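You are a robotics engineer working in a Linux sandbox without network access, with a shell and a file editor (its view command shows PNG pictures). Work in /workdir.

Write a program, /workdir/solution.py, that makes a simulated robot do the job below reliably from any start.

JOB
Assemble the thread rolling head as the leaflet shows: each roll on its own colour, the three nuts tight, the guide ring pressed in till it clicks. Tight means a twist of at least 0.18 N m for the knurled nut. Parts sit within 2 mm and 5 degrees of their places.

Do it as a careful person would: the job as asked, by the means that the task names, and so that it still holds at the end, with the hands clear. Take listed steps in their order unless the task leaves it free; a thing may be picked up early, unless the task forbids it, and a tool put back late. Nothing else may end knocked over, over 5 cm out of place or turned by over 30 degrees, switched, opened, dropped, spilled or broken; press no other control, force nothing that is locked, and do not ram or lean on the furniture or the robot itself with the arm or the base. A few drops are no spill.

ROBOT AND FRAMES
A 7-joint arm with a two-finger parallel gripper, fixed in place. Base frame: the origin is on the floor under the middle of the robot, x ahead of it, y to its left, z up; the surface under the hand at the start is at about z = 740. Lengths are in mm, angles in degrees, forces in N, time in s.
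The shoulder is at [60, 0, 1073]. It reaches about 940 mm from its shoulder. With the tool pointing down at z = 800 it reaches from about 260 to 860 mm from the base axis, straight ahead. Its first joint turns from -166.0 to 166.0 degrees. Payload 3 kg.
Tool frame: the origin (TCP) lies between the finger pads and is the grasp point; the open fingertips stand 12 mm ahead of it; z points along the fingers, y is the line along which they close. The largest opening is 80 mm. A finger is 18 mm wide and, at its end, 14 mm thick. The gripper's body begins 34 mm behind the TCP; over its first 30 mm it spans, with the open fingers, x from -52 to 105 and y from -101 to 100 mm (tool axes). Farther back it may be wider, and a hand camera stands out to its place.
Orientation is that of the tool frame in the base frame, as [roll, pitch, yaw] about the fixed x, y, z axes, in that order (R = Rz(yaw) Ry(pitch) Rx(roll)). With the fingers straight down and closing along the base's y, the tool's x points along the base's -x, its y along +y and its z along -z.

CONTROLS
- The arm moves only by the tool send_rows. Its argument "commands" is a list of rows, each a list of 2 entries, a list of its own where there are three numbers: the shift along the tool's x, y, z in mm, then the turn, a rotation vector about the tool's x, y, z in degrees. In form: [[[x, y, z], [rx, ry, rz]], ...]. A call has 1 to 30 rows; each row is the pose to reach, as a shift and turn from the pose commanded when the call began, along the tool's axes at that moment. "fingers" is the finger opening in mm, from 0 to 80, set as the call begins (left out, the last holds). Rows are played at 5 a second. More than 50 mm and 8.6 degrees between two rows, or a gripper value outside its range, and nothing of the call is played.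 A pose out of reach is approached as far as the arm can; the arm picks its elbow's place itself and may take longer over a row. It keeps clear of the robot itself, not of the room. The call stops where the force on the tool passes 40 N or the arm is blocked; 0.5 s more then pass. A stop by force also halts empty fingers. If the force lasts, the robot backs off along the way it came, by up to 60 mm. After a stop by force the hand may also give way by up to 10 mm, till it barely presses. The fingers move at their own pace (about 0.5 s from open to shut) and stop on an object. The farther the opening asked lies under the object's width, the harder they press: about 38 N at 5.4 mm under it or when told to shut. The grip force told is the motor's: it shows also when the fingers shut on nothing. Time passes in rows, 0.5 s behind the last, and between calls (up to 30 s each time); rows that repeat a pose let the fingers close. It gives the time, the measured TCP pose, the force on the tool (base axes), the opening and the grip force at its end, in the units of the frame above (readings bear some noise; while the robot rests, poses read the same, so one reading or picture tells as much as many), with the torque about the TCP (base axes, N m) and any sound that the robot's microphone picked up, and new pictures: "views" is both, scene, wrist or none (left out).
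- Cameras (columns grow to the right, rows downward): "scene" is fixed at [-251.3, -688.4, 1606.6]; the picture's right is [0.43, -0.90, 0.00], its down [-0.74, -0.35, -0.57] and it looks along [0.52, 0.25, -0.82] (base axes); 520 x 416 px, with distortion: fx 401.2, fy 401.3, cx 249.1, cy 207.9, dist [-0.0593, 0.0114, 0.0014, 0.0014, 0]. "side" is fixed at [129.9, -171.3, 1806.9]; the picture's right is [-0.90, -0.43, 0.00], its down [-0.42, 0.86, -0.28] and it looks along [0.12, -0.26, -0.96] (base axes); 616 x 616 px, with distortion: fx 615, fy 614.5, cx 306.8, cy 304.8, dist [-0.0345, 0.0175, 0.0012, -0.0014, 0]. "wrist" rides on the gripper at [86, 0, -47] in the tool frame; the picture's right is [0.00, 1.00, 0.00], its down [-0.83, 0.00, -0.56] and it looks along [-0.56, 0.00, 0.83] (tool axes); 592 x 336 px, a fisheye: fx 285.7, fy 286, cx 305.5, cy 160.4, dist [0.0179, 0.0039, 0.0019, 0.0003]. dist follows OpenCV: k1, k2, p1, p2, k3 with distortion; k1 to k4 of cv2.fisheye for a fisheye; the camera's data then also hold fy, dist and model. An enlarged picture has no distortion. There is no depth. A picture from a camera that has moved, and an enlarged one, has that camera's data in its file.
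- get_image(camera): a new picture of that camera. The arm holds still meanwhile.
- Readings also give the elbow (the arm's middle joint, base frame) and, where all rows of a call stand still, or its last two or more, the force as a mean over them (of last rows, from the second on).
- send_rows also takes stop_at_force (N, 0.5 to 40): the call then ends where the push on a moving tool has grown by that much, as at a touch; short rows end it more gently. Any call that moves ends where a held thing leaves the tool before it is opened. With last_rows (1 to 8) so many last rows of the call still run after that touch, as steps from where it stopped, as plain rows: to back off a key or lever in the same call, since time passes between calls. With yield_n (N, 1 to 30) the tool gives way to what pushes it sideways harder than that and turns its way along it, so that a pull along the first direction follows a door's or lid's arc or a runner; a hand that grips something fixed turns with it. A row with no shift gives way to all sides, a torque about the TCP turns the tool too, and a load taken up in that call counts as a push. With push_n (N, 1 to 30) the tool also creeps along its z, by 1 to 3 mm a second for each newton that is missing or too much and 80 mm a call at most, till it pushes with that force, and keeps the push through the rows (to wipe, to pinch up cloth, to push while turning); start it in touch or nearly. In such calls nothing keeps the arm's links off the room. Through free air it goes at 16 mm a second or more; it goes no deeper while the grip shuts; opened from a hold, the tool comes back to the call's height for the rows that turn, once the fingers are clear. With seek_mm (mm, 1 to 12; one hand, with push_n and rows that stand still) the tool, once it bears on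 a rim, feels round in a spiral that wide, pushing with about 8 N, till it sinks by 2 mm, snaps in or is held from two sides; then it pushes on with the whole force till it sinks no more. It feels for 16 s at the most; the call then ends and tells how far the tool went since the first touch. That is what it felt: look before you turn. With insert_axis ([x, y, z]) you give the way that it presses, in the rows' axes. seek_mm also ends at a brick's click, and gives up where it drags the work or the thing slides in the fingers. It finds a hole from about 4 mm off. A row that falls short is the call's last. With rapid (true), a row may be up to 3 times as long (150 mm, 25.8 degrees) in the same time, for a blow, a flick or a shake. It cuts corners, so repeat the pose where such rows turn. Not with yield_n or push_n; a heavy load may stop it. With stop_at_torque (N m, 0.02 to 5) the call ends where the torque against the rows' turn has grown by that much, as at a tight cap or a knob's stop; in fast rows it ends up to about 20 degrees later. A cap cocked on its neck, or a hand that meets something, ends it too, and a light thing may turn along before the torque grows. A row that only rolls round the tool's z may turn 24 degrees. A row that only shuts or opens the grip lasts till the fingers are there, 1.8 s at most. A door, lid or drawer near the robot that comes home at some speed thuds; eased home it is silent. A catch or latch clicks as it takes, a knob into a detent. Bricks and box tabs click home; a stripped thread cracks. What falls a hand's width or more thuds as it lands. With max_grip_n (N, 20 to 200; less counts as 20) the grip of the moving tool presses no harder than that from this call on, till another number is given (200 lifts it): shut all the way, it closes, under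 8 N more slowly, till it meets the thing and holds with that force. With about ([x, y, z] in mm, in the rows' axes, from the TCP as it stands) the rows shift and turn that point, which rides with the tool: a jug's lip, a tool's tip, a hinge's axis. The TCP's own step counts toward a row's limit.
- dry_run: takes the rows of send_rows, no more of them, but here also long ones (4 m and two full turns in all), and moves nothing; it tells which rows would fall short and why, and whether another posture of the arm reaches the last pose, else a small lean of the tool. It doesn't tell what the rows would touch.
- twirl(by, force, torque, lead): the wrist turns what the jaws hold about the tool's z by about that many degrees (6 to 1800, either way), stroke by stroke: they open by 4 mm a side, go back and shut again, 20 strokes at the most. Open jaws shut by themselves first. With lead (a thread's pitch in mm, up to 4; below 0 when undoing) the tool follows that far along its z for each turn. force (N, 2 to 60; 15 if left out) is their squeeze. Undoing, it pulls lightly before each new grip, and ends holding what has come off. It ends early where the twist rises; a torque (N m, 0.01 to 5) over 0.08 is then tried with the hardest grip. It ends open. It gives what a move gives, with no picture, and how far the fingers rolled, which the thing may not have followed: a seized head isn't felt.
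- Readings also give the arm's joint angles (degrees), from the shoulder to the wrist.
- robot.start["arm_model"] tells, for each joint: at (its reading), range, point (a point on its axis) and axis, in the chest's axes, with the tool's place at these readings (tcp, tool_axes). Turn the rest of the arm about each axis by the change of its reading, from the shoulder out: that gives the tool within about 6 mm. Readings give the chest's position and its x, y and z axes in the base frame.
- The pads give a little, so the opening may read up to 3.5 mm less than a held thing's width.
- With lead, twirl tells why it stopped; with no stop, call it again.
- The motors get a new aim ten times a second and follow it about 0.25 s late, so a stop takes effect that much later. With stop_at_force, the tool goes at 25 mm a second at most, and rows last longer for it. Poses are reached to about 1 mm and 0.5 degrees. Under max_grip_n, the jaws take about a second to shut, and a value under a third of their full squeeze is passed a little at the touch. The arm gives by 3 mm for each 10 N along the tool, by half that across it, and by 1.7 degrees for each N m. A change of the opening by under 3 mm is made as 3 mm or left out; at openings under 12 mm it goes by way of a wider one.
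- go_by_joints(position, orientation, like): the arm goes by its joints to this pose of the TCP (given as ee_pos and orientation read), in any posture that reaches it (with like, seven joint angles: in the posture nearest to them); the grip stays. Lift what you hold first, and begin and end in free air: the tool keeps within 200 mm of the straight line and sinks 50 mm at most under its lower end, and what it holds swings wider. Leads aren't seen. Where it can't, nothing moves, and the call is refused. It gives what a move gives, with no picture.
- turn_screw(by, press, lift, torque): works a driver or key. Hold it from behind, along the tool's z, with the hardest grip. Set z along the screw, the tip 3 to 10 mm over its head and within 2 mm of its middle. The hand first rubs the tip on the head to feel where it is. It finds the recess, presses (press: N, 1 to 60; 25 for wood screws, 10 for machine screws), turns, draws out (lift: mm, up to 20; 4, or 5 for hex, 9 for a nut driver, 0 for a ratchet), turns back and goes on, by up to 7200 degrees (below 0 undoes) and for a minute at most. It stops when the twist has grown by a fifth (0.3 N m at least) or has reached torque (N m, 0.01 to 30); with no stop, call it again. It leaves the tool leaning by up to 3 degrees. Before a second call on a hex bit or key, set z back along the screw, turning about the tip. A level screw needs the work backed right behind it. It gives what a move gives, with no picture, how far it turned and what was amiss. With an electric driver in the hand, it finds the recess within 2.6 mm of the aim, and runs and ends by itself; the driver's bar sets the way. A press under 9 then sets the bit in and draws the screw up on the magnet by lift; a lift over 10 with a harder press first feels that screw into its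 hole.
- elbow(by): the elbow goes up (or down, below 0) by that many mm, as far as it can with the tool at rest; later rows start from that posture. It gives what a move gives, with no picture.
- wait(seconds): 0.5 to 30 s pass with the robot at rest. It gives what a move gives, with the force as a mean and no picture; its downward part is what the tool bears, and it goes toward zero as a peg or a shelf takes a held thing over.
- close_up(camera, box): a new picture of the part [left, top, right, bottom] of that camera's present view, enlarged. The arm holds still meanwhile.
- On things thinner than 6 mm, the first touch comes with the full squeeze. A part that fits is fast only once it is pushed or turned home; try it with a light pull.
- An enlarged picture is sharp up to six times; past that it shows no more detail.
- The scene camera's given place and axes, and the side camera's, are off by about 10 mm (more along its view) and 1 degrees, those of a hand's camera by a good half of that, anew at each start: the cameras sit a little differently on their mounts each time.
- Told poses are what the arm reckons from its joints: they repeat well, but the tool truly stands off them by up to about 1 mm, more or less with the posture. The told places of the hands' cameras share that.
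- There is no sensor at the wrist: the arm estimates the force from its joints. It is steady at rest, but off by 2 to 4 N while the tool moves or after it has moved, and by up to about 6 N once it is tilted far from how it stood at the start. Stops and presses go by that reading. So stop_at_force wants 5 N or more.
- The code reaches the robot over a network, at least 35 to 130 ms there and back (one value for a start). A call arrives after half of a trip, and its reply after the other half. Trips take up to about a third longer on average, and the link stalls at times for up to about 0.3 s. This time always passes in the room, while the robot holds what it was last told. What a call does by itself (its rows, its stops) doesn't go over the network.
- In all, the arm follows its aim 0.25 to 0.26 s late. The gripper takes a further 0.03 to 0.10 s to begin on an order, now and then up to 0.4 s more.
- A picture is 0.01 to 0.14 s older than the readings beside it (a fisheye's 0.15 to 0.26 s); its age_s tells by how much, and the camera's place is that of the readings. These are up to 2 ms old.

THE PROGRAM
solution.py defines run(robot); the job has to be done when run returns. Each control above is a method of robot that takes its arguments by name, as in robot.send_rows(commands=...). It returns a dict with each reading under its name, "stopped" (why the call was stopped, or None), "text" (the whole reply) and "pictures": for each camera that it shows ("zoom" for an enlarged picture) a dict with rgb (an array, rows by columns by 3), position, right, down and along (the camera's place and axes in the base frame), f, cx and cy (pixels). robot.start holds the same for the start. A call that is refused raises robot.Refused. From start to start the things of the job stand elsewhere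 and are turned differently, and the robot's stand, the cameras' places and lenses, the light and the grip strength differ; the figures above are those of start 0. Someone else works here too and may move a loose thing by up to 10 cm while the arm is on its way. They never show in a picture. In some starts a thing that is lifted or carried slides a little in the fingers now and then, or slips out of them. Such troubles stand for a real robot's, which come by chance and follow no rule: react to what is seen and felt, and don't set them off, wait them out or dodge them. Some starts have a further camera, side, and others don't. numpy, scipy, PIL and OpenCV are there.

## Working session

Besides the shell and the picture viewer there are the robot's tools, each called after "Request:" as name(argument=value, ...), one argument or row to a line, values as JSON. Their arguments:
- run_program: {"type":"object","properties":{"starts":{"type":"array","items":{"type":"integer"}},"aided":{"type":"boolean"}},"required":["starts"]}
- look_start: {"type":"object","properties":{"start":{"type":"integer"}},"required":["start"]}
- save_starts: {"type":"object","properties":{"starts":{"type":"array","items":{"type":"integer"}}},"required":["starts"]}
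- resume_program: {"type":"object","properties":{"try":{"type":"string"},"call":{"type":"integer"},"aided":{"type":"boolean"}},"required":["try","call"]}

Start 0 reads:
time_s: 0.0
ee_pos: [454.4, -116.7, 1033.8]
orientation: [180.0, 0.0, -180.0]
force: [0.0, 0.0, 0.0]
moment: [0.0, 0.0, 0.0]
grip_width: 80.0
finger_force: 0.1
joint angles: [-5.9, -21.4, -10.3, 146.7, -4.6, 54.5, -12.8]
elbow: [18.9, -10.9, 1397.1]
chest position: [0.1, 0.0, 1073.1]
chest axes: [[1.0, -0.0002, 0.0], [0.0002, 1.0, 0.0], [0.0, 0.0, 1.0]]
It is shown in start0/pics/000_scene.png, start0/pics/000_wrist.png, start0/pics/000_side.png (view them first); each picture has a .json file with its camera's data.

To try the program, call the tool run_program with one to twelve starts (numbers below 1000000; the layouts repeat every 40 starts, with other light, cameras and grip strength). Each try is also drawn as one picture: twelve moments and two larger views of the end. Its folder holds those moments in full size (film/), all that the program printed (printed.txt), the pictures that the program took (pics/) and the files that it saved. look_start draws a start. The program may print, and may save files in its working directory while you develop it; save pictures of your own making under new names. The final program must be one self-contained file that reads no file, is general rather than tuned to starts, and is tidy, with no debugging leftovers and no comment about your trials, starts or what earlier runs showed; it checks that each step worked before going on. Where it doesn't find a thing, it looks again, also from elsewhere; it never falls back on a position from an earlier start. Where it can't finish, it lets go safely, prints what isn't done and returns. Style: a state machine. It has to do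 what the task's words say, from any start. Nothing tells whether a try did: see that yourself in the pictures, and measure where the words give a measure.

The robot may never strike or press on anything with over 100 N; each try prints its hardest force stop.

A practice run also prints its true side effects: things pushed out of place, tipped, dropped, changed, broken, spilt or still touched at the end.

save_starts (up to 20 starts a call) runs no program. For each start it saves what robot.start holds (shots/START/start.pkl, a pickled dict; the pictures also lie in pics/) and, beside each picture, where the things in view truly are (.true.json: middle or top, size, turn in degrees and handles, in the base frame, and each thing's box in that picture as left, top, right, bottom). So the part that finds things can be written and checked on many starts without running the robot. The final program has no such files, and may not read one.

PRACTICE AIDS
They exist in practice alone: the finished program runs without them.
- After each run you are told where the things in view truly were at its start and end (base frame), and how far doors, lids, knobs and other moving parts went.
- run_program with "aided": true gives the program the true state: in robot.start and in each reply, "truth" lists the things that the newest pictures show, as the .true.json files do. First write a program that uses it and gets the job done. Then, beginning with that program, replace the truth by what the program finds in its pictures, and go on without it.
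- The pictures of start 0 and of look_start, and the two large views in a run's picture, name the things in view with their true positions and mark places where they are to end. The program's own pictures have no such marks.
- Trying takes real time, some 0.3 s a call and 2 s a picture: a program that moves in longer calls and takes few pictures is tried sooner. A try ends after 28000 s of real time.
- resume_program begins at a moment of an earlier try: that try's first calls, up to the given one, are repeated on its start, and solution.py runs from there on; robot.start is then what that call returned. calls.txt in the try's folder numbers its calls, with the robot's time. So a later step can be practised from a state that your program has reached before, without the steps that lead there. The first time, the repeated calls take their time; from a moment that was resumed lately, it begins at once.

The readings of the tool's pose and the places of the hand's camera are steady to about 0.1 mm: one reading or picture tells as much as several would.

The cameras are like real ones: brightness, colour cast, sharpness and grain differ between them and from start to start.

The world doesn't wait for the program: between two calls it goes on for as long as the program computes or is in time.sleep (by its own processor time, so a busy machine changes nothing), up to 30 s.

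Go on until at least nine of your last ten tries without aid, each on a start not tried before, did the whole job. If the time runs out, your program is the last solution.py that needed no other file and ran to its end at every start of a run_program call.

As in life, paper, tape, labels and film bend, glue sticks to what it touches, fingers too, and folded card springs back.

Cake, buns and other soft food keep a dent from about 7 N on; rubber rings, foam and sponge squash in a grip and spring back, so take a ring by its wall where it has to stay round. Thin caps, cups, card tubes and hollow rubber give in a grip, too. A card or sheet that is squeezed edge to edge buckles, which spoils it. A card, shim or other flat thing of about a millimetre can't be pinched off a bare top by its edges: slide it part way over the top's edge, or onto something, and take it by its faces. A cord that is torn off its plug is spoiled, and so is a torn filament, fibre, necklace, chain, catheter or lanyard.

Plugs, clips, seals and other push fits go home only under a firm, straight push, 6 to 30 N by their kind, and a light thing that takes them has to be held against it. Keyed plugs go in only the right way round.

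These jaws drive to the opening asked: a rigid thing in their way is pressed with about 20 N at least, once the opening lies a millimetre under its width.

```bash
cd /workdir; ls -laR . | head -60; cat start0/pics/*.json; nproc; free -g; python3 -c "import cv2, scipy, numpy; print(cv2.__version__, scipy.__version__, numpy.__version__)"
```

```text
.:
total 16
drwxr-xr-x  4 agent agent 4096 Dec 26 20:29 .
drwxr-xr-x 22 root  root  4096 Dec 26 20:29 ..
drwxr-xr-x  2 agent agent 4096 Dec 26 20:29 pics
drwxr-xr-x  3 agent agent 4096 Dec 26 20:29 start0

./pics:
total 8
drwxr-xr-x 2 agent agent 4096 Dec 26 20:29 .
drwxr-xr-x 4 agent agent 4096 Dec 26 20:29 ..

./start0:
total 12
drwxr-xr-x 3 agent agent 4096 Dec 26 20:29 .
drwxr-xr-x 4 agent agent 4096 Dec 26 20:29 ..
drwxr-xr-x 2 agent agent 4096 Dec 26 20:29 pics

./start0/pics:
total 1152
drwxr-xr-x 2 agent agent   4096 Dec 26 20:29 .
drwxr-xr-x 3 agent agent   4096 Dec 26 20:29 ..
-rw-r--r-- 1 agent agent    276 Jan  1  1970 000_scene.json
-rw-r--r-- 1 agent agent 337637 Jan  1  1970 000_scene.png
-rw-r--r-- 1 agent agent    276 Jan  1  1970 000_side.json
-rw-r--r-- 1 agent agent 554287 Jan  1  1970 000_side.png
-rw-r--r-- 1 agent agent    264 Jan  1  1970 000_wrist.json
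-rw-r--r-- 1 agent agent 261216 Jan  1  1970 000_wrist.png
{"position": [-251.3, -688.4, 1606.6], "right": [0.4328, -0.9015, 0.0], "down": [-0.7382, -0.3545, -0.5739], "along": [0.5174, 0.2484, -0.8189], "f": 401.2, "cx": 249.1, "cy": 207.9, "fy": 401.3, "dist": [-0.0593, 0.0114, 0.0014, 0.0014, 0], "model": "radial", "age_s": 0.038}{"position": [129.9, -171.3, 1806.9], "right": [-0.9007, -0.4344, 0.0], "down": [-0.4165, 0.8636, -0.2841], "along": [0.1234, -0.2559, -0.9588], "f": 615.0, "cx": 306.8, "cy": 304.8, "fy": 614.5, "dist": [-0.0345, 0.0175, 0.0012, -0.0014, 0], "model": "radial", "age_s": 0.02}{"position": [368.1, -115.7, 1081.6], "right": [0.0004, 1.0, 0.0003], "down": [0.8272, -0.0005, 0.562], "along": [0.562, 0.0, -0.8272], "f": 285.7, "cx": 305.5, "cy": 160.4, "fy": 286.0, "dist": [0.0179, 0.0039, 0.0019, 0.0003], "model": "fisheye", "age_s": 0.215}2
               total        used        free      shared  buff/cache   available
Mem:               3           0           3           0           0           3
Swap:              0           0           0
4.12.0 1.16.1 2.3.5
```

View /workdir/start0/pics/000_scene.png

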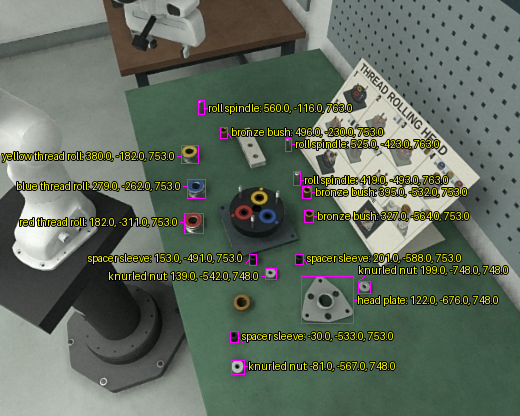

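View /workdir/start0/pics/000_wrist.png

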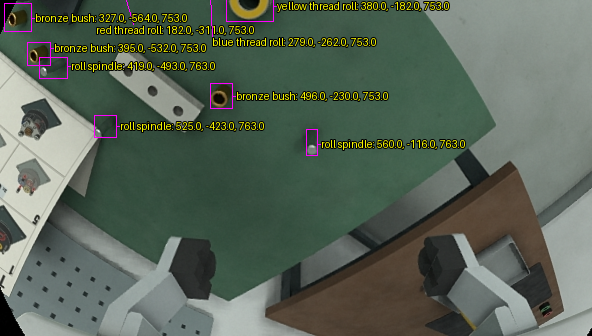

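View /workdir/start0/pics/000_side.png

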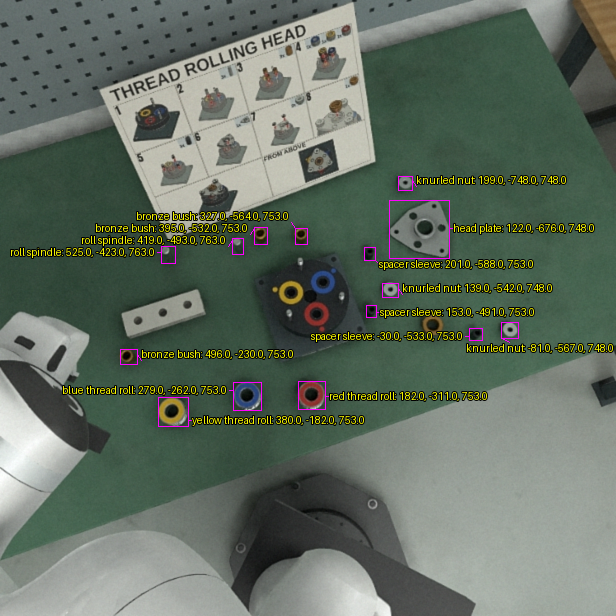

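Request:
save_starts(
  starts=[0,1,2,3,4,5,6,7,8,9,10,11,12,13,14,15,16,17,18,19],
)

```text
shots/0: start.pkl, pics/000_scene.true.json, pics/000_wrist.true.json, pics/000_side.true.json
shots/1: start.pkl, pics/000_scene.true.json, pics/000_wrist.true.json, pics/000_side.true.json
shots/2: start.pkl, pics/000_scene.true.json, pics/000_wrist.true.json, pics/000_side.true.json
shots/3: start.pkl, pics/000_scene.true.json, pics/000_wrist.true.json, pics/000_side.true.json
shots/4: start.pkl, pics/000_scene.true.json, pics/000_wrist.true.json, pics/000_side.true.json
shots/5: start.pkl, pics/000_scene.true.json, pics/000_wrist.true.json, pics/000_side.true.json
shots/6: start.pkl, pics/000_scene.true.json, pics/000_wrist.true.json, pics/000_side.true.json
shots/7: start.pkl, pics/000_scene.true.json, pics/000_wrist.true.json, pics/000_side.true.json
shots/8: start.pkl, pics/000_scene.true.json, pics/000_wrist.true.json, pics/000_side.true.json
shots/9: start.pkl, pics/000_scene.true.json, pics/000_wrist.true.json, pics/000_side.true.json
shots/10: start.pkl, pics/000_scene.true.json, pics/000_wrist.true.json, pics/000_side.true.json
shots/11: start.pkl, pics/000_scene.true.json, pics/000_wrist.true.json, pics/000_side.true.json
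shots/12: start.pkl, pics/000_scene.true.json, pics/000_wrist.true.json, pics/000_side.true.json
shots/13: start.pkl, pics/000_scene.true.json, pics/000_wrist.true.json, pics/000_side.true.json
shots/14: start.pkl, pics/000_scene.true.json, pics/000_wrist.true.json, pics/000_side.true.json
shots/15: start.pkl, pics/000_scene.true.json, pics/000_wrist.true.json, pics/000_side.true.json
shots/16: start.pkl, pics/000_scene.true.json, pics/000_wrist.true.json, pics/000_side.true.json
shots/17: start.pkl, pics/000_scene.true.json, pics/000_wrist.true.json, pics/000_side.true.json
shots/18: start.pkl, pics/000_scene.true.json, pics/000_wrist.true.json, pics/000_side.true.json
shots/19: start.pkl, pics/000_scene.true.json, pics/000_wrist.true.json, pics/000_side.true.json
```

```bash
cd /workdir; cat > solution.py <<'EOF'
import numpy as np
def run(robot):
    s = robot.start
    print({k:v for k,v in s.items() if k!='pictures'})
    for box in ([95,0,245,150],[230,0,380,150],[130,100,280,250],[240,80,390,230],[250,240,370,360],[380,170,480,270], [110,270,210,370],[420,280,520,380]):
        r = robot.close_up(camera='side', box=box)
        print(r['text'], r['pictures']['zoom']['rgb'].shape)
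EOF
```

```text
(no output)
```

Request:
run_program(
  starts=[0],
  aided=true,
)

```text
start 0: the program ran to its end; ended at 1 s after 8 calls; force stops 0; side effects: none; picture: runs/002_start0/film.png
truly, at the start (base frame, mm): roll spindle middle [525.0, -423.0, 763.0], turned 14.0 degrees; bronze bush middle [395.0, -532.0, 753.0], turned 31.0 degrees; red thread roll middle [182.0, -311.0, 753.0], turned 100.0 degrees; spacer sleeve middle [153.0, -491.0, 753.0], turned 92.0 degrees; roll spindle middle [560.0, -116.0, 763.0], turned -8.0 degrees; bronze bush middle [327.0, -564.0, 753.0], turned 53.0 degrees; yellow thread roll middle [380.0, -182.0, 753.0], turned 165.0 degrees; spacer sleeve middle [-30.0, -533.0, 753.0], turned 85.0 degrees; roll spindle middle [419.0, -493.0, 763.0], turned 48.0 degrees; bronze bush middle [496.0, -230.0, 753.0], turned 173.0 degrees; blue thread roll middle [279.0, -262.0, 753.0], turned -169.0 degrees; spacer sleeve middle [201.0, -588.0, 753.0], turned -144.0 degrees; head plate middle [122.0, -676.0, 748.0], turned 62.0 degrees; knurled nut middle [139.0, -542.0, 748.0], turned 119.0 degrees; knurled nut middle [-81.0, -567.0, 748.0], turned 178.0 degrees; knurled nut middle [199.0, -748.0, 748.0], turned 99.0 degrees
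truly, at the end (base frame, mm): roll spindle middle [525.0, -423.0, 763.0], turned 14.0 degrees; bronze bush middle [395.0, -532.0, 753.0], turned 31.0 degrees; red thread roll middle [182.0, -311.0, 753.0], turned 100.0 degrees; spacer sleeve middle [153.0, -491.0, 753.0], turned 92.0 degrees; roll spindle middle [560.0, -116.0, 763.0], turned -8.0 degrees; bronze bush middle [327.0, -564.0, 753.0], turned 53.0 degrees; yellow thread roll middle [380.0, -182.0, 753.0], turned 165.0 degrees; spacer sleeve middle [-30.0, -533.0, 753.0], turned 85.0 degrees; roll spindle middle [419.0, -493.0, 763.0], turned 48.0 degrees; bronze bush middle [496.0, -230.0, 753.0], turned 173.0 degrees; blue thread roll middle [279.0, -262.0, 753.0], turned -169.0 degrees; spacer sleeve middle [201.0, -588.0, 753.0], turned -144.0 degrees; head plate middle [122.0, -676.0, 748.0], turned 62.0 degrees; knurled nut middle [139.0, -542.0, 748.0], turned 119.0 degrees; knurled nut middle [-81.0, -567.0, 748.0], turned 178.0 degrees; knurled nut middle [199.0, -748.0, 748.0], turned 99.0 degrees
40.0, 766.0]}, {'name': 'spacer sleeve', 'centre': [-30.0, -533.0, 753.0], 'size': [16.0, 16.0, 27.0], 'yaw': 85.0, 'tilt': 0, 'foot_top_z': [740.0, 767.0]}, {'name': 'roll spindle', 'centre': [419.0, -493.0, 763.0], 'size': [14.0, 14.0, 47.0], 'yaw': 48.0, 'tilt': 0, 'foot_top_z': [740.0, 787.0]}, {'name': 'bronze bush', 'centre': [496.0, -230.0, 753.0], 'size': [22.0, 22.0, 26.0], 'yaw': 173.0, 'tilt': 0, 'foot_top_z': [740.0, 766.0]}, {'name': 'blue thread roll', 'centre': [279.0, -262.0, 753.0], 'size': [45.0, 45.0, 26.0], 'yaw': -169.0, 'tilt': 0, 'foot_top_z': [740.0, 766.0]}, {'name': 'spacer sleeve', 'centre': [201.0, -588.0, 753.0], 'size': [16.0, 16.0, 27.0], 'yaw': -144.0, 'tilt': 0, 'foot_top_z':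 [740.0, 767.0]}, {'name': 'head plate', 'centre': [122.0, -676.0, 748.0], 'size': [114.0, 110.0, 17.0], 'yaw': 62.0, 'tilt': 0, 'foot_top_z': [740.0, 757.0]}, {'name': 'knurled nut', 'centre': [139.0, -542.0, 748.0], 'size': [26.0, 26.0, 17.0], 'yaw': 119.0, 'tilt': 0, 'foot_top_z': [740.0, 757.0]}, {'name': 'knurled nut', 'centre': [-81.0, -567.0, 748.0], 'size': [26.0, 26.0, 17.0], 'yaw': 178.0, 'tilt': 0, 'foot_top_z': [740.0, 757.0]}, {'name': 'knurled nut', 'centre': [199.0, -748.0, 748.0], 'size': [26.0, 26.0, 17.0], 'yaw': 99.0, 'tilt': 0, 'foot_top_z': [740.0, 757.0]}], 'arm_model': {'at': [-5.91, -21.4, -10.29, 146.69, -4.59, 54.51, -12.83], 'range': [[-164.0, 164.0], [-99.0, 99.0], [-164.0, 164.0], [6.0, 174.0], [-164.0, 164.0], [-33.0, 179.0], [-209.0, 119.0]], 'point': [[60.0, 0.0, 0.0], [60.0, 0.0, 0.0], [-54.7, 11.9, 294.2], [19.0, -10.6, 323.8], [368.8, -97.0, 167.7], [368.8, -97.0, 167.7], [454.6, -116.5, 60.7]], 'axis': [[0.0, 0.0, 1.0], [0.1029, 0.9947, 0.0], [-0.363, 0.0376, 0.931], [0.2666, 0.9616, 0.0652], [0.7937, -0.1807, -0.5808], [0.2221, 0.975, 0.0001], [-0.0002, 0.0001, -1.0]], 'slides': [False, False, False, False, False, False, False], 'tcp': [454.6, -116.5, -39.3], 'tool_axes': [[-1.0, 0.0001, 0.0002], [0.0001, 1.0, 0.0001], [-0.0002, 0.0001, -1.0]]}}
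4.02 times; it has an f, cx and cy of its own (616, 616, 3)
4.03 times; it has an f, cx and cy of its own (616, 616, 3)
4.07 times; it has an f, cx and cy of its own (616, 616, 3)
4.06 times; it has an f, cx and cy of its own (616, 616, 3)
5.12 times; it has an f, cx and cy of its own (616, 616, 3)
6.10 times; it has an f, cx and cy of its own (616, 616, 3)
6.14 times; it has an f, cx and cy of its own (616, 616, 3)
6.10 times; it has an f, cx and cy of its own (616, 616, 3)
```

```bash
cd /workdir; ls -R runs | head -50; cat runs/002_start0/calls.txt; head -c 5000 runs/002_start0/printed.txt; echo; cat shots/0/pics/000_side.true.json; ls shots/*/pics | head -30
```

```text
runs:
002_start0

runs/002_start0:
calls.txt
film
film.png
pics
printed.txt
solution.py

runs/002_start0/film:
00_0s.png
01_0s.png
02_0s.png
03_0s.png
04_0s.png
05_0s.png
06_1s.png
07_1s.png
08_1s.png
09_1s.png
10_1s.png
11_1s.png

runs/002_start0/pics:
000_scene.json
000_scene.png
000_side.json
000_side.png
000_wrist.json
000_wrist.png
001_zoom.json
001_zoom.png
002_zoom.json
002_zoom.png
003_zoom.json
003_zoom.png
004_zoom.json
004_zoom.png
005_zoom.json
005_zoom.png
006_zoom.json
006_zoom.png
007_zoom.json
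007_zoom.png
008_zoom.json
008_zoom.png
1 0.1 s close_up
2 0.1 s close_up
3 0.2 s close_up
4 0.3 s close_up
5 0.4 s close_up
6 0.4 s close_up
7 0.5 s close_up
8 0.6 s close_up
{'stopped': None, 'text': 'time_s: 0.0\nee_pos: [454.4, -116.7, 1033.8]\norientation: [180.0, 0.0, -180.0]\nforce: [0.0, 0.0, 0.0]\nmoment: [0.0, 0.0, 0.0]\ngrip_width: 80.0\nfinger_force: 0.1\njoint angles: [-5.9, -21.4, -10.3, 146.7, -4.6, 54.5, -12.8]\nelbow: [18.9, -10.9, 1397.1]\nchest position: [0.1, 0.0, 1073.1]\nchest axes: [[1.0, -0.0002, 0.0], [0.0002, 1.0, 0.0], [0.0, 0.0, 1.0]]', 'time_s': 0.0, 'ee_pos': [454.4, -116.7, 1033.8], 'orientation': [180.0, 0.0, -180.0], 'force': [0.0, 0.0, 0.0], 'moment': [0.0, 0.0, 0.0], 'grip_width': 80.0, 'finger_force': 0.1, 'joint angles': [-5.9, -21.4, -10.3, 146.7, -4.6, 54.5, -12.8], 'elbow': [18.9, -10.9, 1397.1], 'chest position': [0.1, 0.0, 1073.1], 'chest axes': [[1.0, -0.0002, 0.0], [0.0002, 1.0, 0.0], [0.0, 0.0, 1.0]], 'truth': [{'name': 'roll spindle', 'centre': [525.0, -423.0, 763.0], 'size': [14.0, 14.0, 47.0], 'yaw': 14.0, 'tilt': 0, 'foot_top_z': [740.0, 787.0]}, {'name': 'bronze bush', 'centre': [395.0, -532.0, 753.0], 'size': [22.0, 22.0, 26.0], 'yaw': 31.0, 'tilt': 0, 'foot_top_z': [740.0, 766.0]}, {'name': 'red thread roll', 'centre': [182.0, -311.0, 753.0], 'size': [45.0, 45.0, 26.0], 'yaw': 100.0, 'tilt': 0, 'foot_top_z': [740.0, 766.0]}, {'name': 'spacer sleeve', 'centre': [153.0, -491.0, 753.0], 'size': [16.0, 16.0, 27.0], 'yaw': 92.0, 'tilt': 0, 'foot_top_z': [740.0, 767.0]}, {'name': 'roll spindle', 'centre': [560.0, -116.0, 763.0], 'size': [14.0, 14.0, 47.0], 'yaw': -8.0, 'tilt': 0, 'foot_top_z': [740.0, 787.0]}, {'name': 'bronze bush', 'centre': [327.0, -564.0, 753.0], 'size': [22.0, 22.0, 26.0], 'yaw': 53.0, 'tilt': 0, 'foot_top_z':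 [740.0, 766.0]}, {'name': 'yellow thread roll', 'centre': [380.0, -182.0, 753.0], 'size': [45.0, 45.0, 26.0], 'yaw': 165.0, 'tilt': 0, 'foot_top_z': [740.0, 766.0]}, {'name': 'spacer sleeve', 'centre': [-30.0, -533.0, 753.0], 'size': [16.0, 16.0, 27.0], 'yaw': 85.0, 'tilt': 0, 'foot_top_z': [740.0, 767.0]}, {'name': 'roll spindle', 'centre': [419.0, -493.0, 763.0], 'size': [14.0, 14.0, 47.0], 'yaw': 48.0, 'tilt': 0, 'foot_top_z': [740.0, 787.0]}, {'name': 'bronze bush', 'centre': [496.0, -230.0, 753.0], 'size': [22.0, 22.0, 26.0], 'yaw': 173.0, 'tilt': 0, 'foot_top_z': [740.0, 766.0]}, {'name': 'blue thread roll', 'centre': [279.0, -262.0, 753.0], 'size': [45.0, 45.0, 26.0], 'yaw': -169.0, 'tilt': 0, 'foot_top_z': [740.0, 766.0]}, {'name': 'spacer sleeve', 'centre': [201.0, -588.0, 753.0], 'size': [16.0, 16.0, 27.0], 'yaw': -144.0, 'tilt': 0, 'foot_top_z': [740.0, 767.0]}, {'name': 'head plate', 'centre': [122.0, -676.0, 748.0], 'size': [114.0, 110.0, 17.0], 'yaw': 62.0, 'tilt': 0, 'foot_top_z': [740.0, 757.0]}, {'name': 'knurled nut', 'centre': [139.0, -542.0, 748.0], 'size': [26.0, 26.0, 17.0], 'yaw': 119.0, 'tilt': 0, 'foot_top_z': [740.0, 757.0]}, {'name': 'knurled nut', 'centre': [-81.0, -567.0, 748.0], 'size': [26.0, 26.0, 17.0], 'yaw': 178.0, 'tilt': 0, 'foot_top_z': [740.0, 757.0]}, {'name': 'knurled nut', 'centre': [199.0, -748.0, 748.0], 'size': [26.0, 26.0, 17.0], 'yaw': 99.0, 'tilt': 0, 'foot_top_z': [740.0, 757.0]}], 'arm_model': {'at': [-5.91, -21.4, -10.29, 146.69, -4.59, 54.51, -12.83], 'range': [[-164.0, 164.0], [-99.0, 99.0], [-164.0, 164.0], [6.0, 174.0], [-164.0, 164.0], [-33.0, 179.0], [-209.0, 119.0]], 'point': [[60.0, 0.0, 0.0], [60.0, 0.0, 0.0], [-54.7, 11.9, 294.2], [19.0, -10.6, 323.8], [368.8, -97.0, 167.7], [368.8, -97.0, 167.7], [454.6, -116.5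, 60.7]], 'axis': [[0.0, 0.0, 1.0], [0.1029, 0.9947, 0.0], [-0.363, 0.0376, 0.931], [0.2666, 0.9616, 0.0652], [0.7937, -0.1807, -0.5808], [0.2221, 0.975, 0.0001], [-0.0002, 0.0001, -1.0]], 'slides': [False, False, False, False, False, False, False], 'tcp': [454.6, -116.5, -39.3], 'tool_axes': [[-1.0, 0.0001, 0.0002], [0.0001, 1.0, 0.0001], [-0.0002, 0.0001, -1.0]]}}
4.02 times; it has an f, cx and cy of its own (616, 616, 3)
4.03 times; it has an f, cx and cy of its own (616, 616, 3)
4.07 times; it has an f, cx and cy of its own (616, 616, 3)
4.06 times; it has an f, cx and cy of its own (616, 616, 3)
5.12 times; it has an f, cx and cy of its own (616, 616, 3)
6.10 times; it has an f, cx and cy of its own (616, 616, 3)
6.14 times; it has an f, cx and cy of its own (616, 616, 3)
6.10 times; it has an f, cx and cy of its own (616, 616, 3)

{"time_s": 0.0, "things": [{"name": "roll spindle", "centre": [525.0, -423.0, 763.0], "size": [14.0, 14.0, 47.0], "yaw": 14.0, "tilt": 0, "foot_top_z": [740.0, 787.0], "box": [161, 246, 175, 263]}, {"name": "bronze bush", "centre": [395.0, -532.0, 753.0], "size": [22.0, 22.0, 26.0], "yaw": 31.0, "tilt": 0, "foot_top_z": [740.0, 766.0], "box": [254, 227, 267, 244]}, {"name": "red thread roll", "centre": [182.0, -311.0, 753.0], "size": [45.0, 45.0, 26.0], "yaw": 100.0, "tilt": 0, "foot_top_z": [740.0, 766.0], "box": [298, 381, 325, 409]}, {"name": "spacer sleeve", "centre": [153.0, -491.0, 753.0], "size": [16.0, 16.0, 27.0], "yaw": 92.0, "tilt": 0, "foot_top_z": [740.0, 767.0], "box": [366, 305, 376, 317]}, {"name": "roll spindle", "centre": [560.0, -116.0, 763.0], "size": [14.0, 14.0, 47.0], "yaw": -8.0, "tilt": 0, "foot_top_z": [740.0, 787.0]}, {"name": "bronze bush", "centre": [327.0, -564.0, 753.0], "size": [22.0, 22.0, 26.0], "yaw": 53.0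, "tilt": 0, "foot_top_z": [740.0, 766.0], "box": [295, 228, 307, 244]}, {"name": "yellow thread roll", "centre": [380.0, -182.0, 753.0], "size": [45.0, 45.0, 26.0], "yaw": 165.0, "tilt": 0, "foot_top_z": [740.0, 766.0], "box": [158, 397, 188, 426]}, {"name": "spacer sleeve", "centre": [-30.0, -533.0, 753.0], "size": [16.0, 16.0, 27.0], "yaw": 85.0, "tilt": 0, "foot_top_z": [740.0, 767.0], "box": [469, 328, 482, 340]}, {"name": "roll spindle", "centre": [419.0, -493.0, 763.0], "size": [14.0, 14.0, 47.0], "yaw": 48.0, "tilt": 0, "foot_top_z": [740.0, 787.0], "box": [232, 238, 243, 254]}, {"name": "bronze bush", "centre": [496.0, -230.0, 753.0], "size": [22.0, 22.0, 26.0], "yaw": 173.0, "tilt": 0, "foot_top_z": [740.0, 766.0], "box": [120, 349, 137, 364]}, {"name": "blue thread roll", "centre": [279.0, -262.0, 753.0], "size": [45.0, 45.0, 26.0], "yaw": -169.0, "tilt": 0, "foot_top_z": [740.0, 766.0], "box": [233, 382, 261, 410]}, {"name": "spacer sleeve", "centre": [201.0, -588.0, 753.0], "size": [16.0, 16.0, 27.0], "yaw": -144.0, "tilt": 0, "foot_top_z": [740.0, 767.0], "box": [364, 247, 375, 260]}, {"name": "head plate", "centre": [122.0, -676.0, 748.0], "size": [114.0, 110.0, 17.0], "yaw": 62.0, "tilt": 0, "foot_top_z": [740.0, 757.0], "box": [389, 200, 449, 258]}, {"name": "knurled nut", "centre": [139.0, -542.0, 748.0], "size": [26.0, 26.0, 17.0], "yaw": 119.0, "tilt": 0, "foot_top_z": [740.0, 757.0], "box": [382, 283, 398, 297]}, {"name": "knurled nut", "centre": [-81.0, -567.0, 748.0], "size": [26.0, 26.0, 17.0], "yaw": 178.0, "tilt": 0, "foot_top_z": [740.0, 757.0], "box": [501, 322, 518, 338]}, {"name": "knurled nut", "centre": [199.0, -748.0, 748.0], "size": [26.0, 26.0, 17.0], "yaw": 99.0, "tilt": 0, "foot_top_z": [740.0, 757.0], "box": [398, 176, 412, 190]}]}shots/0/pics:
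000_scene.json
000_scene.png
000_scene.true.json
000_side.json
000_side.png
000_side.true.json
000_wrist.json
000_wrist.png
000_wrist.true.json

shots/1/pics:
000_scene.json
000_scene.png
000_scene.true.json
000_side.json
000_side.png
000_side.true.json
000_wrist.json
000_wrist.png
000_wrist.true.json

shots/10/pics:
000_scene.json
000_scene.png
000_scene.true.json
000_side.json
000_side.png
000_side.true.json
000_wrist.json
```

View /workdir/runs/002_start0/pics/001_zoom.png

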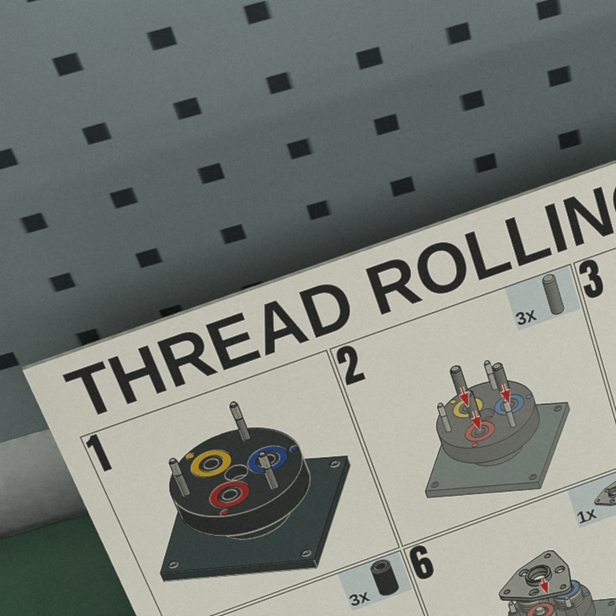

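View /workdir/runs/002_start0/pics/002_zoom.png

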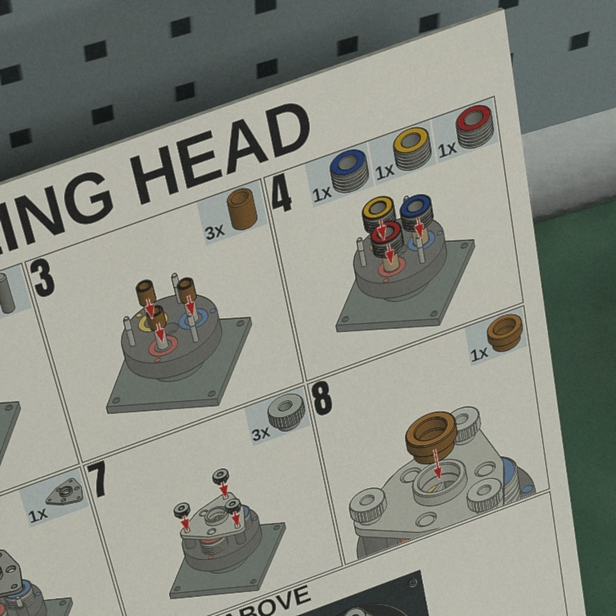

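View /workdir/runs/002_start0/pics/003_zoom.png

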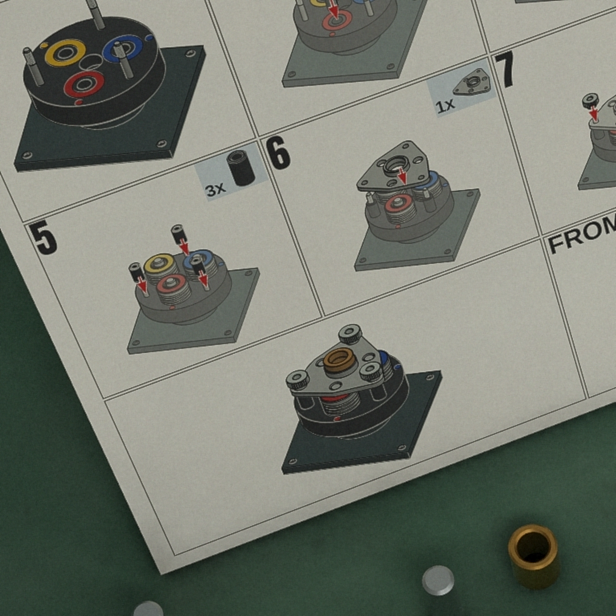

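View /workdir/runs/002_start0/pics/004_zoom.png

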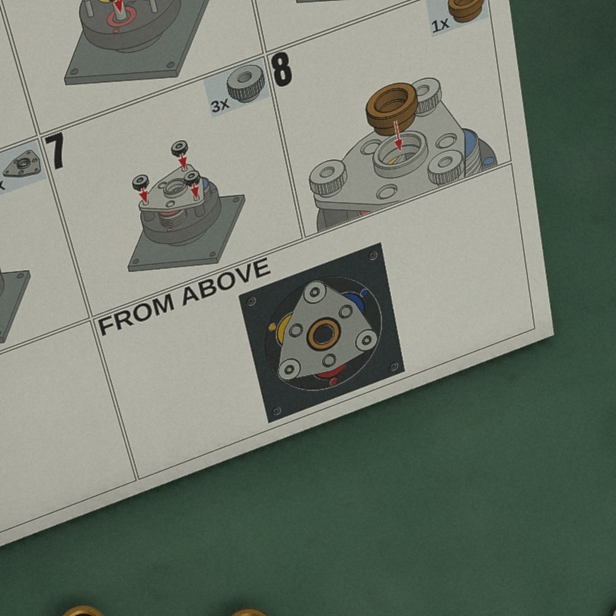

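View /workdir/runs/002_start0/pics/005_zoom.png

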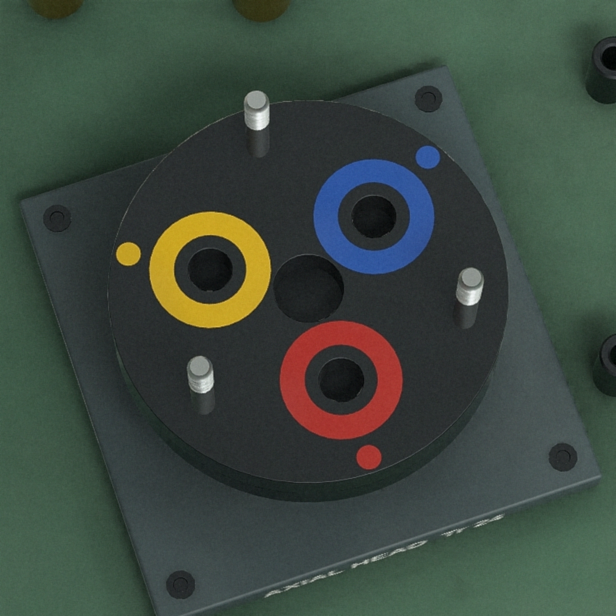

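View /workdir/runs/002_start0/film.png

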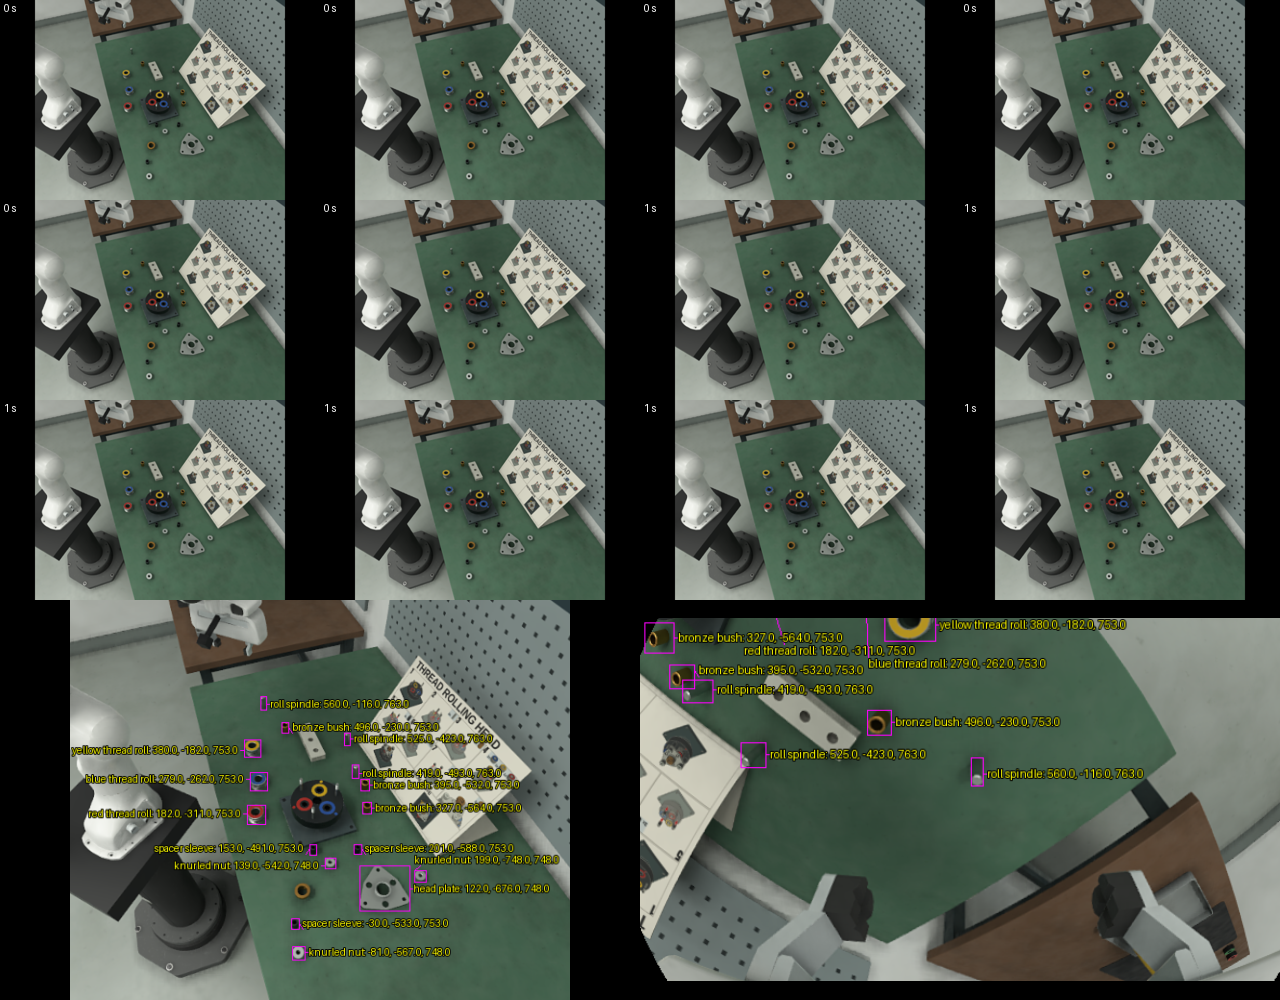

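```bash
cd /workdir; mkdir -p v; cat > mont.py <<'EOF'
import sys, cv2, numpy as np
def mont(files, out, cols=3, w=None, labels=None):
    ims=[cv2.imread(f) if isinstance(f,str) else f for f in files]
    if w: ims=[cv2.resize(i,(w,int(i.shape[0]*w/i.shape[1])),interpolation=cv2.INTER_AREA if w<i.shape[1] else cv2.INTER_CUBIC) for i in ims]
    H=max(i.shape[0] for i in ims); W=max(i.shape[1] for i in ims)
    rows=(len(ims)+cols-1)//cols
    M=np.zeros((rows*H,cols*W,3),np.uint8)
    for k,i in enumerate(ims):
        i=i.copy()
        if labels: cv2.putText(i,str(labels[k]),(4,16),0,0.5,(0,255,255),1,cv2.LINE_AA)
        M[k//cols*H:k//cols*H+i.shape[0],k%cols*W:k%cols*W+i.shape[1]]=i
    cv2.imwrite(out,M)
if __name__=='__main__':
    fs=sys.argv[4:]
    mont(fs,sys.argv[1],int(sys.argv[2]),int(sys.argv[3]) or None,[f.split('/')[-1][:-4] for f in fs])
EOF
python3 - <<'EOF'
from mont import mont
import pickle, numpy as np
mont([f'shots/{i}/pics/000_scene.png' for i in range(12)],'v/a.png',4,labels=list(range(12)))
mont([f'shots/{i}/pics/000_scene.png' for i in range(12,20)],'v/b.png',4,labels=list(range(12,20)))
for i in range(20):
    s=pickle.load(open(f'shots/{i}/start.pkl','rb'))
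    print(i,s['ee_pos'],s['orientation'],s['chest position'],list(s['pictures']),s['pictures']['scene']['position'],s['pictures']['scene']['rgb'].shape,s['pictures']['wrist']['f'],s['pictures']['wrist']['rgb'].shape, s['joint angles'])
print(s.keys(), s['pictures']['wrist'].keys())
EOF
```

```text
0 [454.4, -116.7, 1033.8] [180.0, 0.0, -180.0] [0.1, 0.0, 1073.1] ['scene', 'wrist', 'side'] [-251.3 -688.4 1606.6] (416, 520, 3) 285.7 (336, 592, 3) [-5.9, -21.4, -10.3, 146.7, -4.6, 54.5, -12.8]
1 [320.2, 364.3, 1123.6] [180.0, 0.0, -180.0] [-0.1, -0.0, 1072.9] ['scene', 'wrist', 'side'] [ 906.6 -552.4 1630.9] (416, 520, 3) 285.7 (336, 592, 3) [53.4, -19.4, 0.9, 131.5, 0.3, 68.0, 54.2]
2 [140.2, 526.4, 1087.1] [-180.0, 0.0, -179.9] [-0.0, -0.1, 1073.1] ['scene', 'wrist', 'side'] [ 396.5 -600.5 1504. ] (416, 520, 3) 285.7 (336, 592, 3) [78.8, -3.3, 2.4, 120.0, 0.2, 63.3, 81.1]
3 [393.4, 133.3, 1083.0] [-179.9, -0.1, -180.0] [0.1, -0.1, 1073.0] ['scene', 'wrist', 'side'] [ 692.3 -550.2 1437.9] (416, 520, 3) 285.7 (336, 592, 3) [22.3, -34.5, -0.4, 149.9, -0.3, 64.7, 22.0]
4 [478.1, 83.5, 1045.2] [-180.0, 0.0, 180.0] [0.1, 0.1, 1073.1] ['scene', 'wrist', 'side'] [ 910.  -357.3 1647.1] (416, 520, 3) 285.7 (336, 592, 3) [10.9, -19.2, 0.3, 143.3, 0.1, 56.0, 11.2]
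5 [296.0, 384.1, 1109.2] [-180.0, 0.0, -180.0] [0.1, -0.1, 1072.9] ['scene', 'wrist', 'side'] [ 845.6 -643.4 1868.7] (416, 520, 3) 285.7 (336, 592, 3) [74.8, -19.0, -15.0, 132.5, -5.3, 66.0, 62.8]
6 [329.1, -356.0, 1112.4] [180.0, 0.0, -179.9] [-0.0, -0.1, 1073.0] ['scene', 'wrist', 'side'] [ -30.3  339.6 1539.7] (416, 520, 3) 285.7 (336, 592, 3) [0.5, -29.3, -46.8, 132.0, -22.2, 70.5, -34.6]
7 [358.0, 394.1, 1054.9] [-180.0, -0.1, -180.0] [-0.1, 0.1, 1073.1] ['scene', 'wrist', 'side'] [ 487.3 -544.7 1474.1] (416, 520, 3) 285.7 (336, 592, 3) [52.8, -8.0, 0.0, 130.3, 0.0, 57.7, 52.9]
8 [404.9, -12.3, 1110.4] [180.0, 0.0, -180.0] [0.0, -0.0, 1072.9] ['scene', 'wrist', 'side'] [ 877.5 -325.7 1527.3] (416, 520, 3) 285.7 (336, 592, 3) [-0.2, -38.4, -1.6, 148.5, -1.0, 69.9, -1.1]
9 [-32.1, 439.7, 1101.9] [-179.9, -0.1, 180.0] [0.0, -0.0, 1073.0] ['scene', 'wrist', 'side'] [ 633.4 -323.4 1857.9] (416, 520, 3) 285.7 (336, 592, 3) [62.4, -22.8, 35.7, 133.3, 14.4, 66.3, 90.1]
10 [462.1, -244.0, 1036.6] [180.0, 0.0, -180.0] [0.1, -0.1, 1072.9] ['scene', 'wrist', 'side'] [  -78.6 -1066.8  1628.5] (416, 520, 3) 285.7 (336, 592, 3) [20.2, -16.8, -49.6, 135.8, -15.4, 56.3, -19.5]
11 [556.8, 9.5, 1098.2] [180.0, 0.0, 180.0] [-0.1, -0.1, 1072.9] ['scene', 'wrist', 'side'] [-417.   536.8 1447.4] (416, 520, 3) 285.7 (336, 592, 3) [0.8, -9.8, 0.3, 125.7, 0.0, 64.2, 1.1]
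12 [302.1, -379.2, 1096.3] [179.9, 0.1, 180.0] [0.0, -0.1, 1073.1] ['scene', 'wrist', 'side'] [ 201.9  480.6 1525.6] (416, 520, 3) 285.7 (336, 592, 3) [-0.7, -29.4, -50.5, 133.1, -24.0, 68.5, -38.0]
13 [443.7, 302.6, 1045.7] [-180.0, 0.0, 179.8] [0.2, -0.1, 1073.0] ['scene', 'wrist', 'side'] [ 674.3 -411.4 1450.9] (416, 520, 3) 285.7 (336, 592, 3) [38.2, -8.4, 0.1, 132.2, 0.0, 56.2, 38.4]
14 [549.9, 72.5, 1079.0] [180.0, 0.0, -179.9] [-0.2, 0.0, 1073.0] ['scene', 'wrist', 'side'] [ 127.9 -593.6 1450.4] (416, 520, 3) 285.7 (336, 592, 3) [8.1, -9.2, 0.2, 127.9, 0.0, 61.3, 8.3]
15 [314.5, 369.3, 1094.8] [180.0, 0.0, 180.0] [0.2, 0.0, 1073.2] ['scene', 'wrist', 'side'] [ 580.  -661.  1841.1] (416, 520, 3) 285.7 (336, 592, 3) [67.8, -18.6, -11.5, 134.6, -4.1, 63.7, 58.7]
16 [392.4, 121.8, 1113.9] [179.9, 0.1, 179.9] [-0.1, -0.1, 1073.1] ['scene', 'wrist', 'side'] [-236.2  311.7 1444.5] (416, 520, 3) 285.7 (336, 592, 3) [18.8, -36.8, 1.1, 146.9, 0.7, 69.8, 19.6]
17 [329.5, -356.3, 1089.4] [179.9, 0.0, 179.9] [0.0, -0.1, 1073.0] ['scene', 'wrist', 'side'] [-515.6 -421.3 1468. ] (416, 520, 3) 285.7 (336, 592, 3) [0.6, -28.1, -48.1, 134.5, -22.4, 66.9, -34.7]
18 [508.0, 231.3, 1112.4] [180.0, 0.0, 180.0] [-0.1, 0.0, 1073.0] ['scene', 'wrist', 'side'] [ -13.4  872.1 1512.8] (416, 520, 3) 285.7 (336, 592, 3) [27.0, -9.1, 0.3, 122.8, 0.0, 66.3, 27.3]
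19 [357.1, 328.2, 1130.1] [180.0, 0.0, -180.0] [-0.1, -0.0, 1072.9] ['scene', 'wrist', 'side'] [ 501.6 -344.  1616.6] (416, 520, 3) 285.7 (336, 592, 3) [47.1, -20.5, 0.7, 131.5, 0.3, 68.9, 47.6]
dict_keys(['stopped', 'text', 'time_s', 'ee_pos', 'orientation', 'force', 'moment', 'grip_width', 'finger_force', 'joint angles', 'elbow', 'chest position', 'chest axes', 'pictures', 'arm_model']) dict_keys(['position', 'right', 'down', 'along', 'f', 'cx', 'cy', 'fy', 'dist', 'model', 'age_s', 'rgb'])
```

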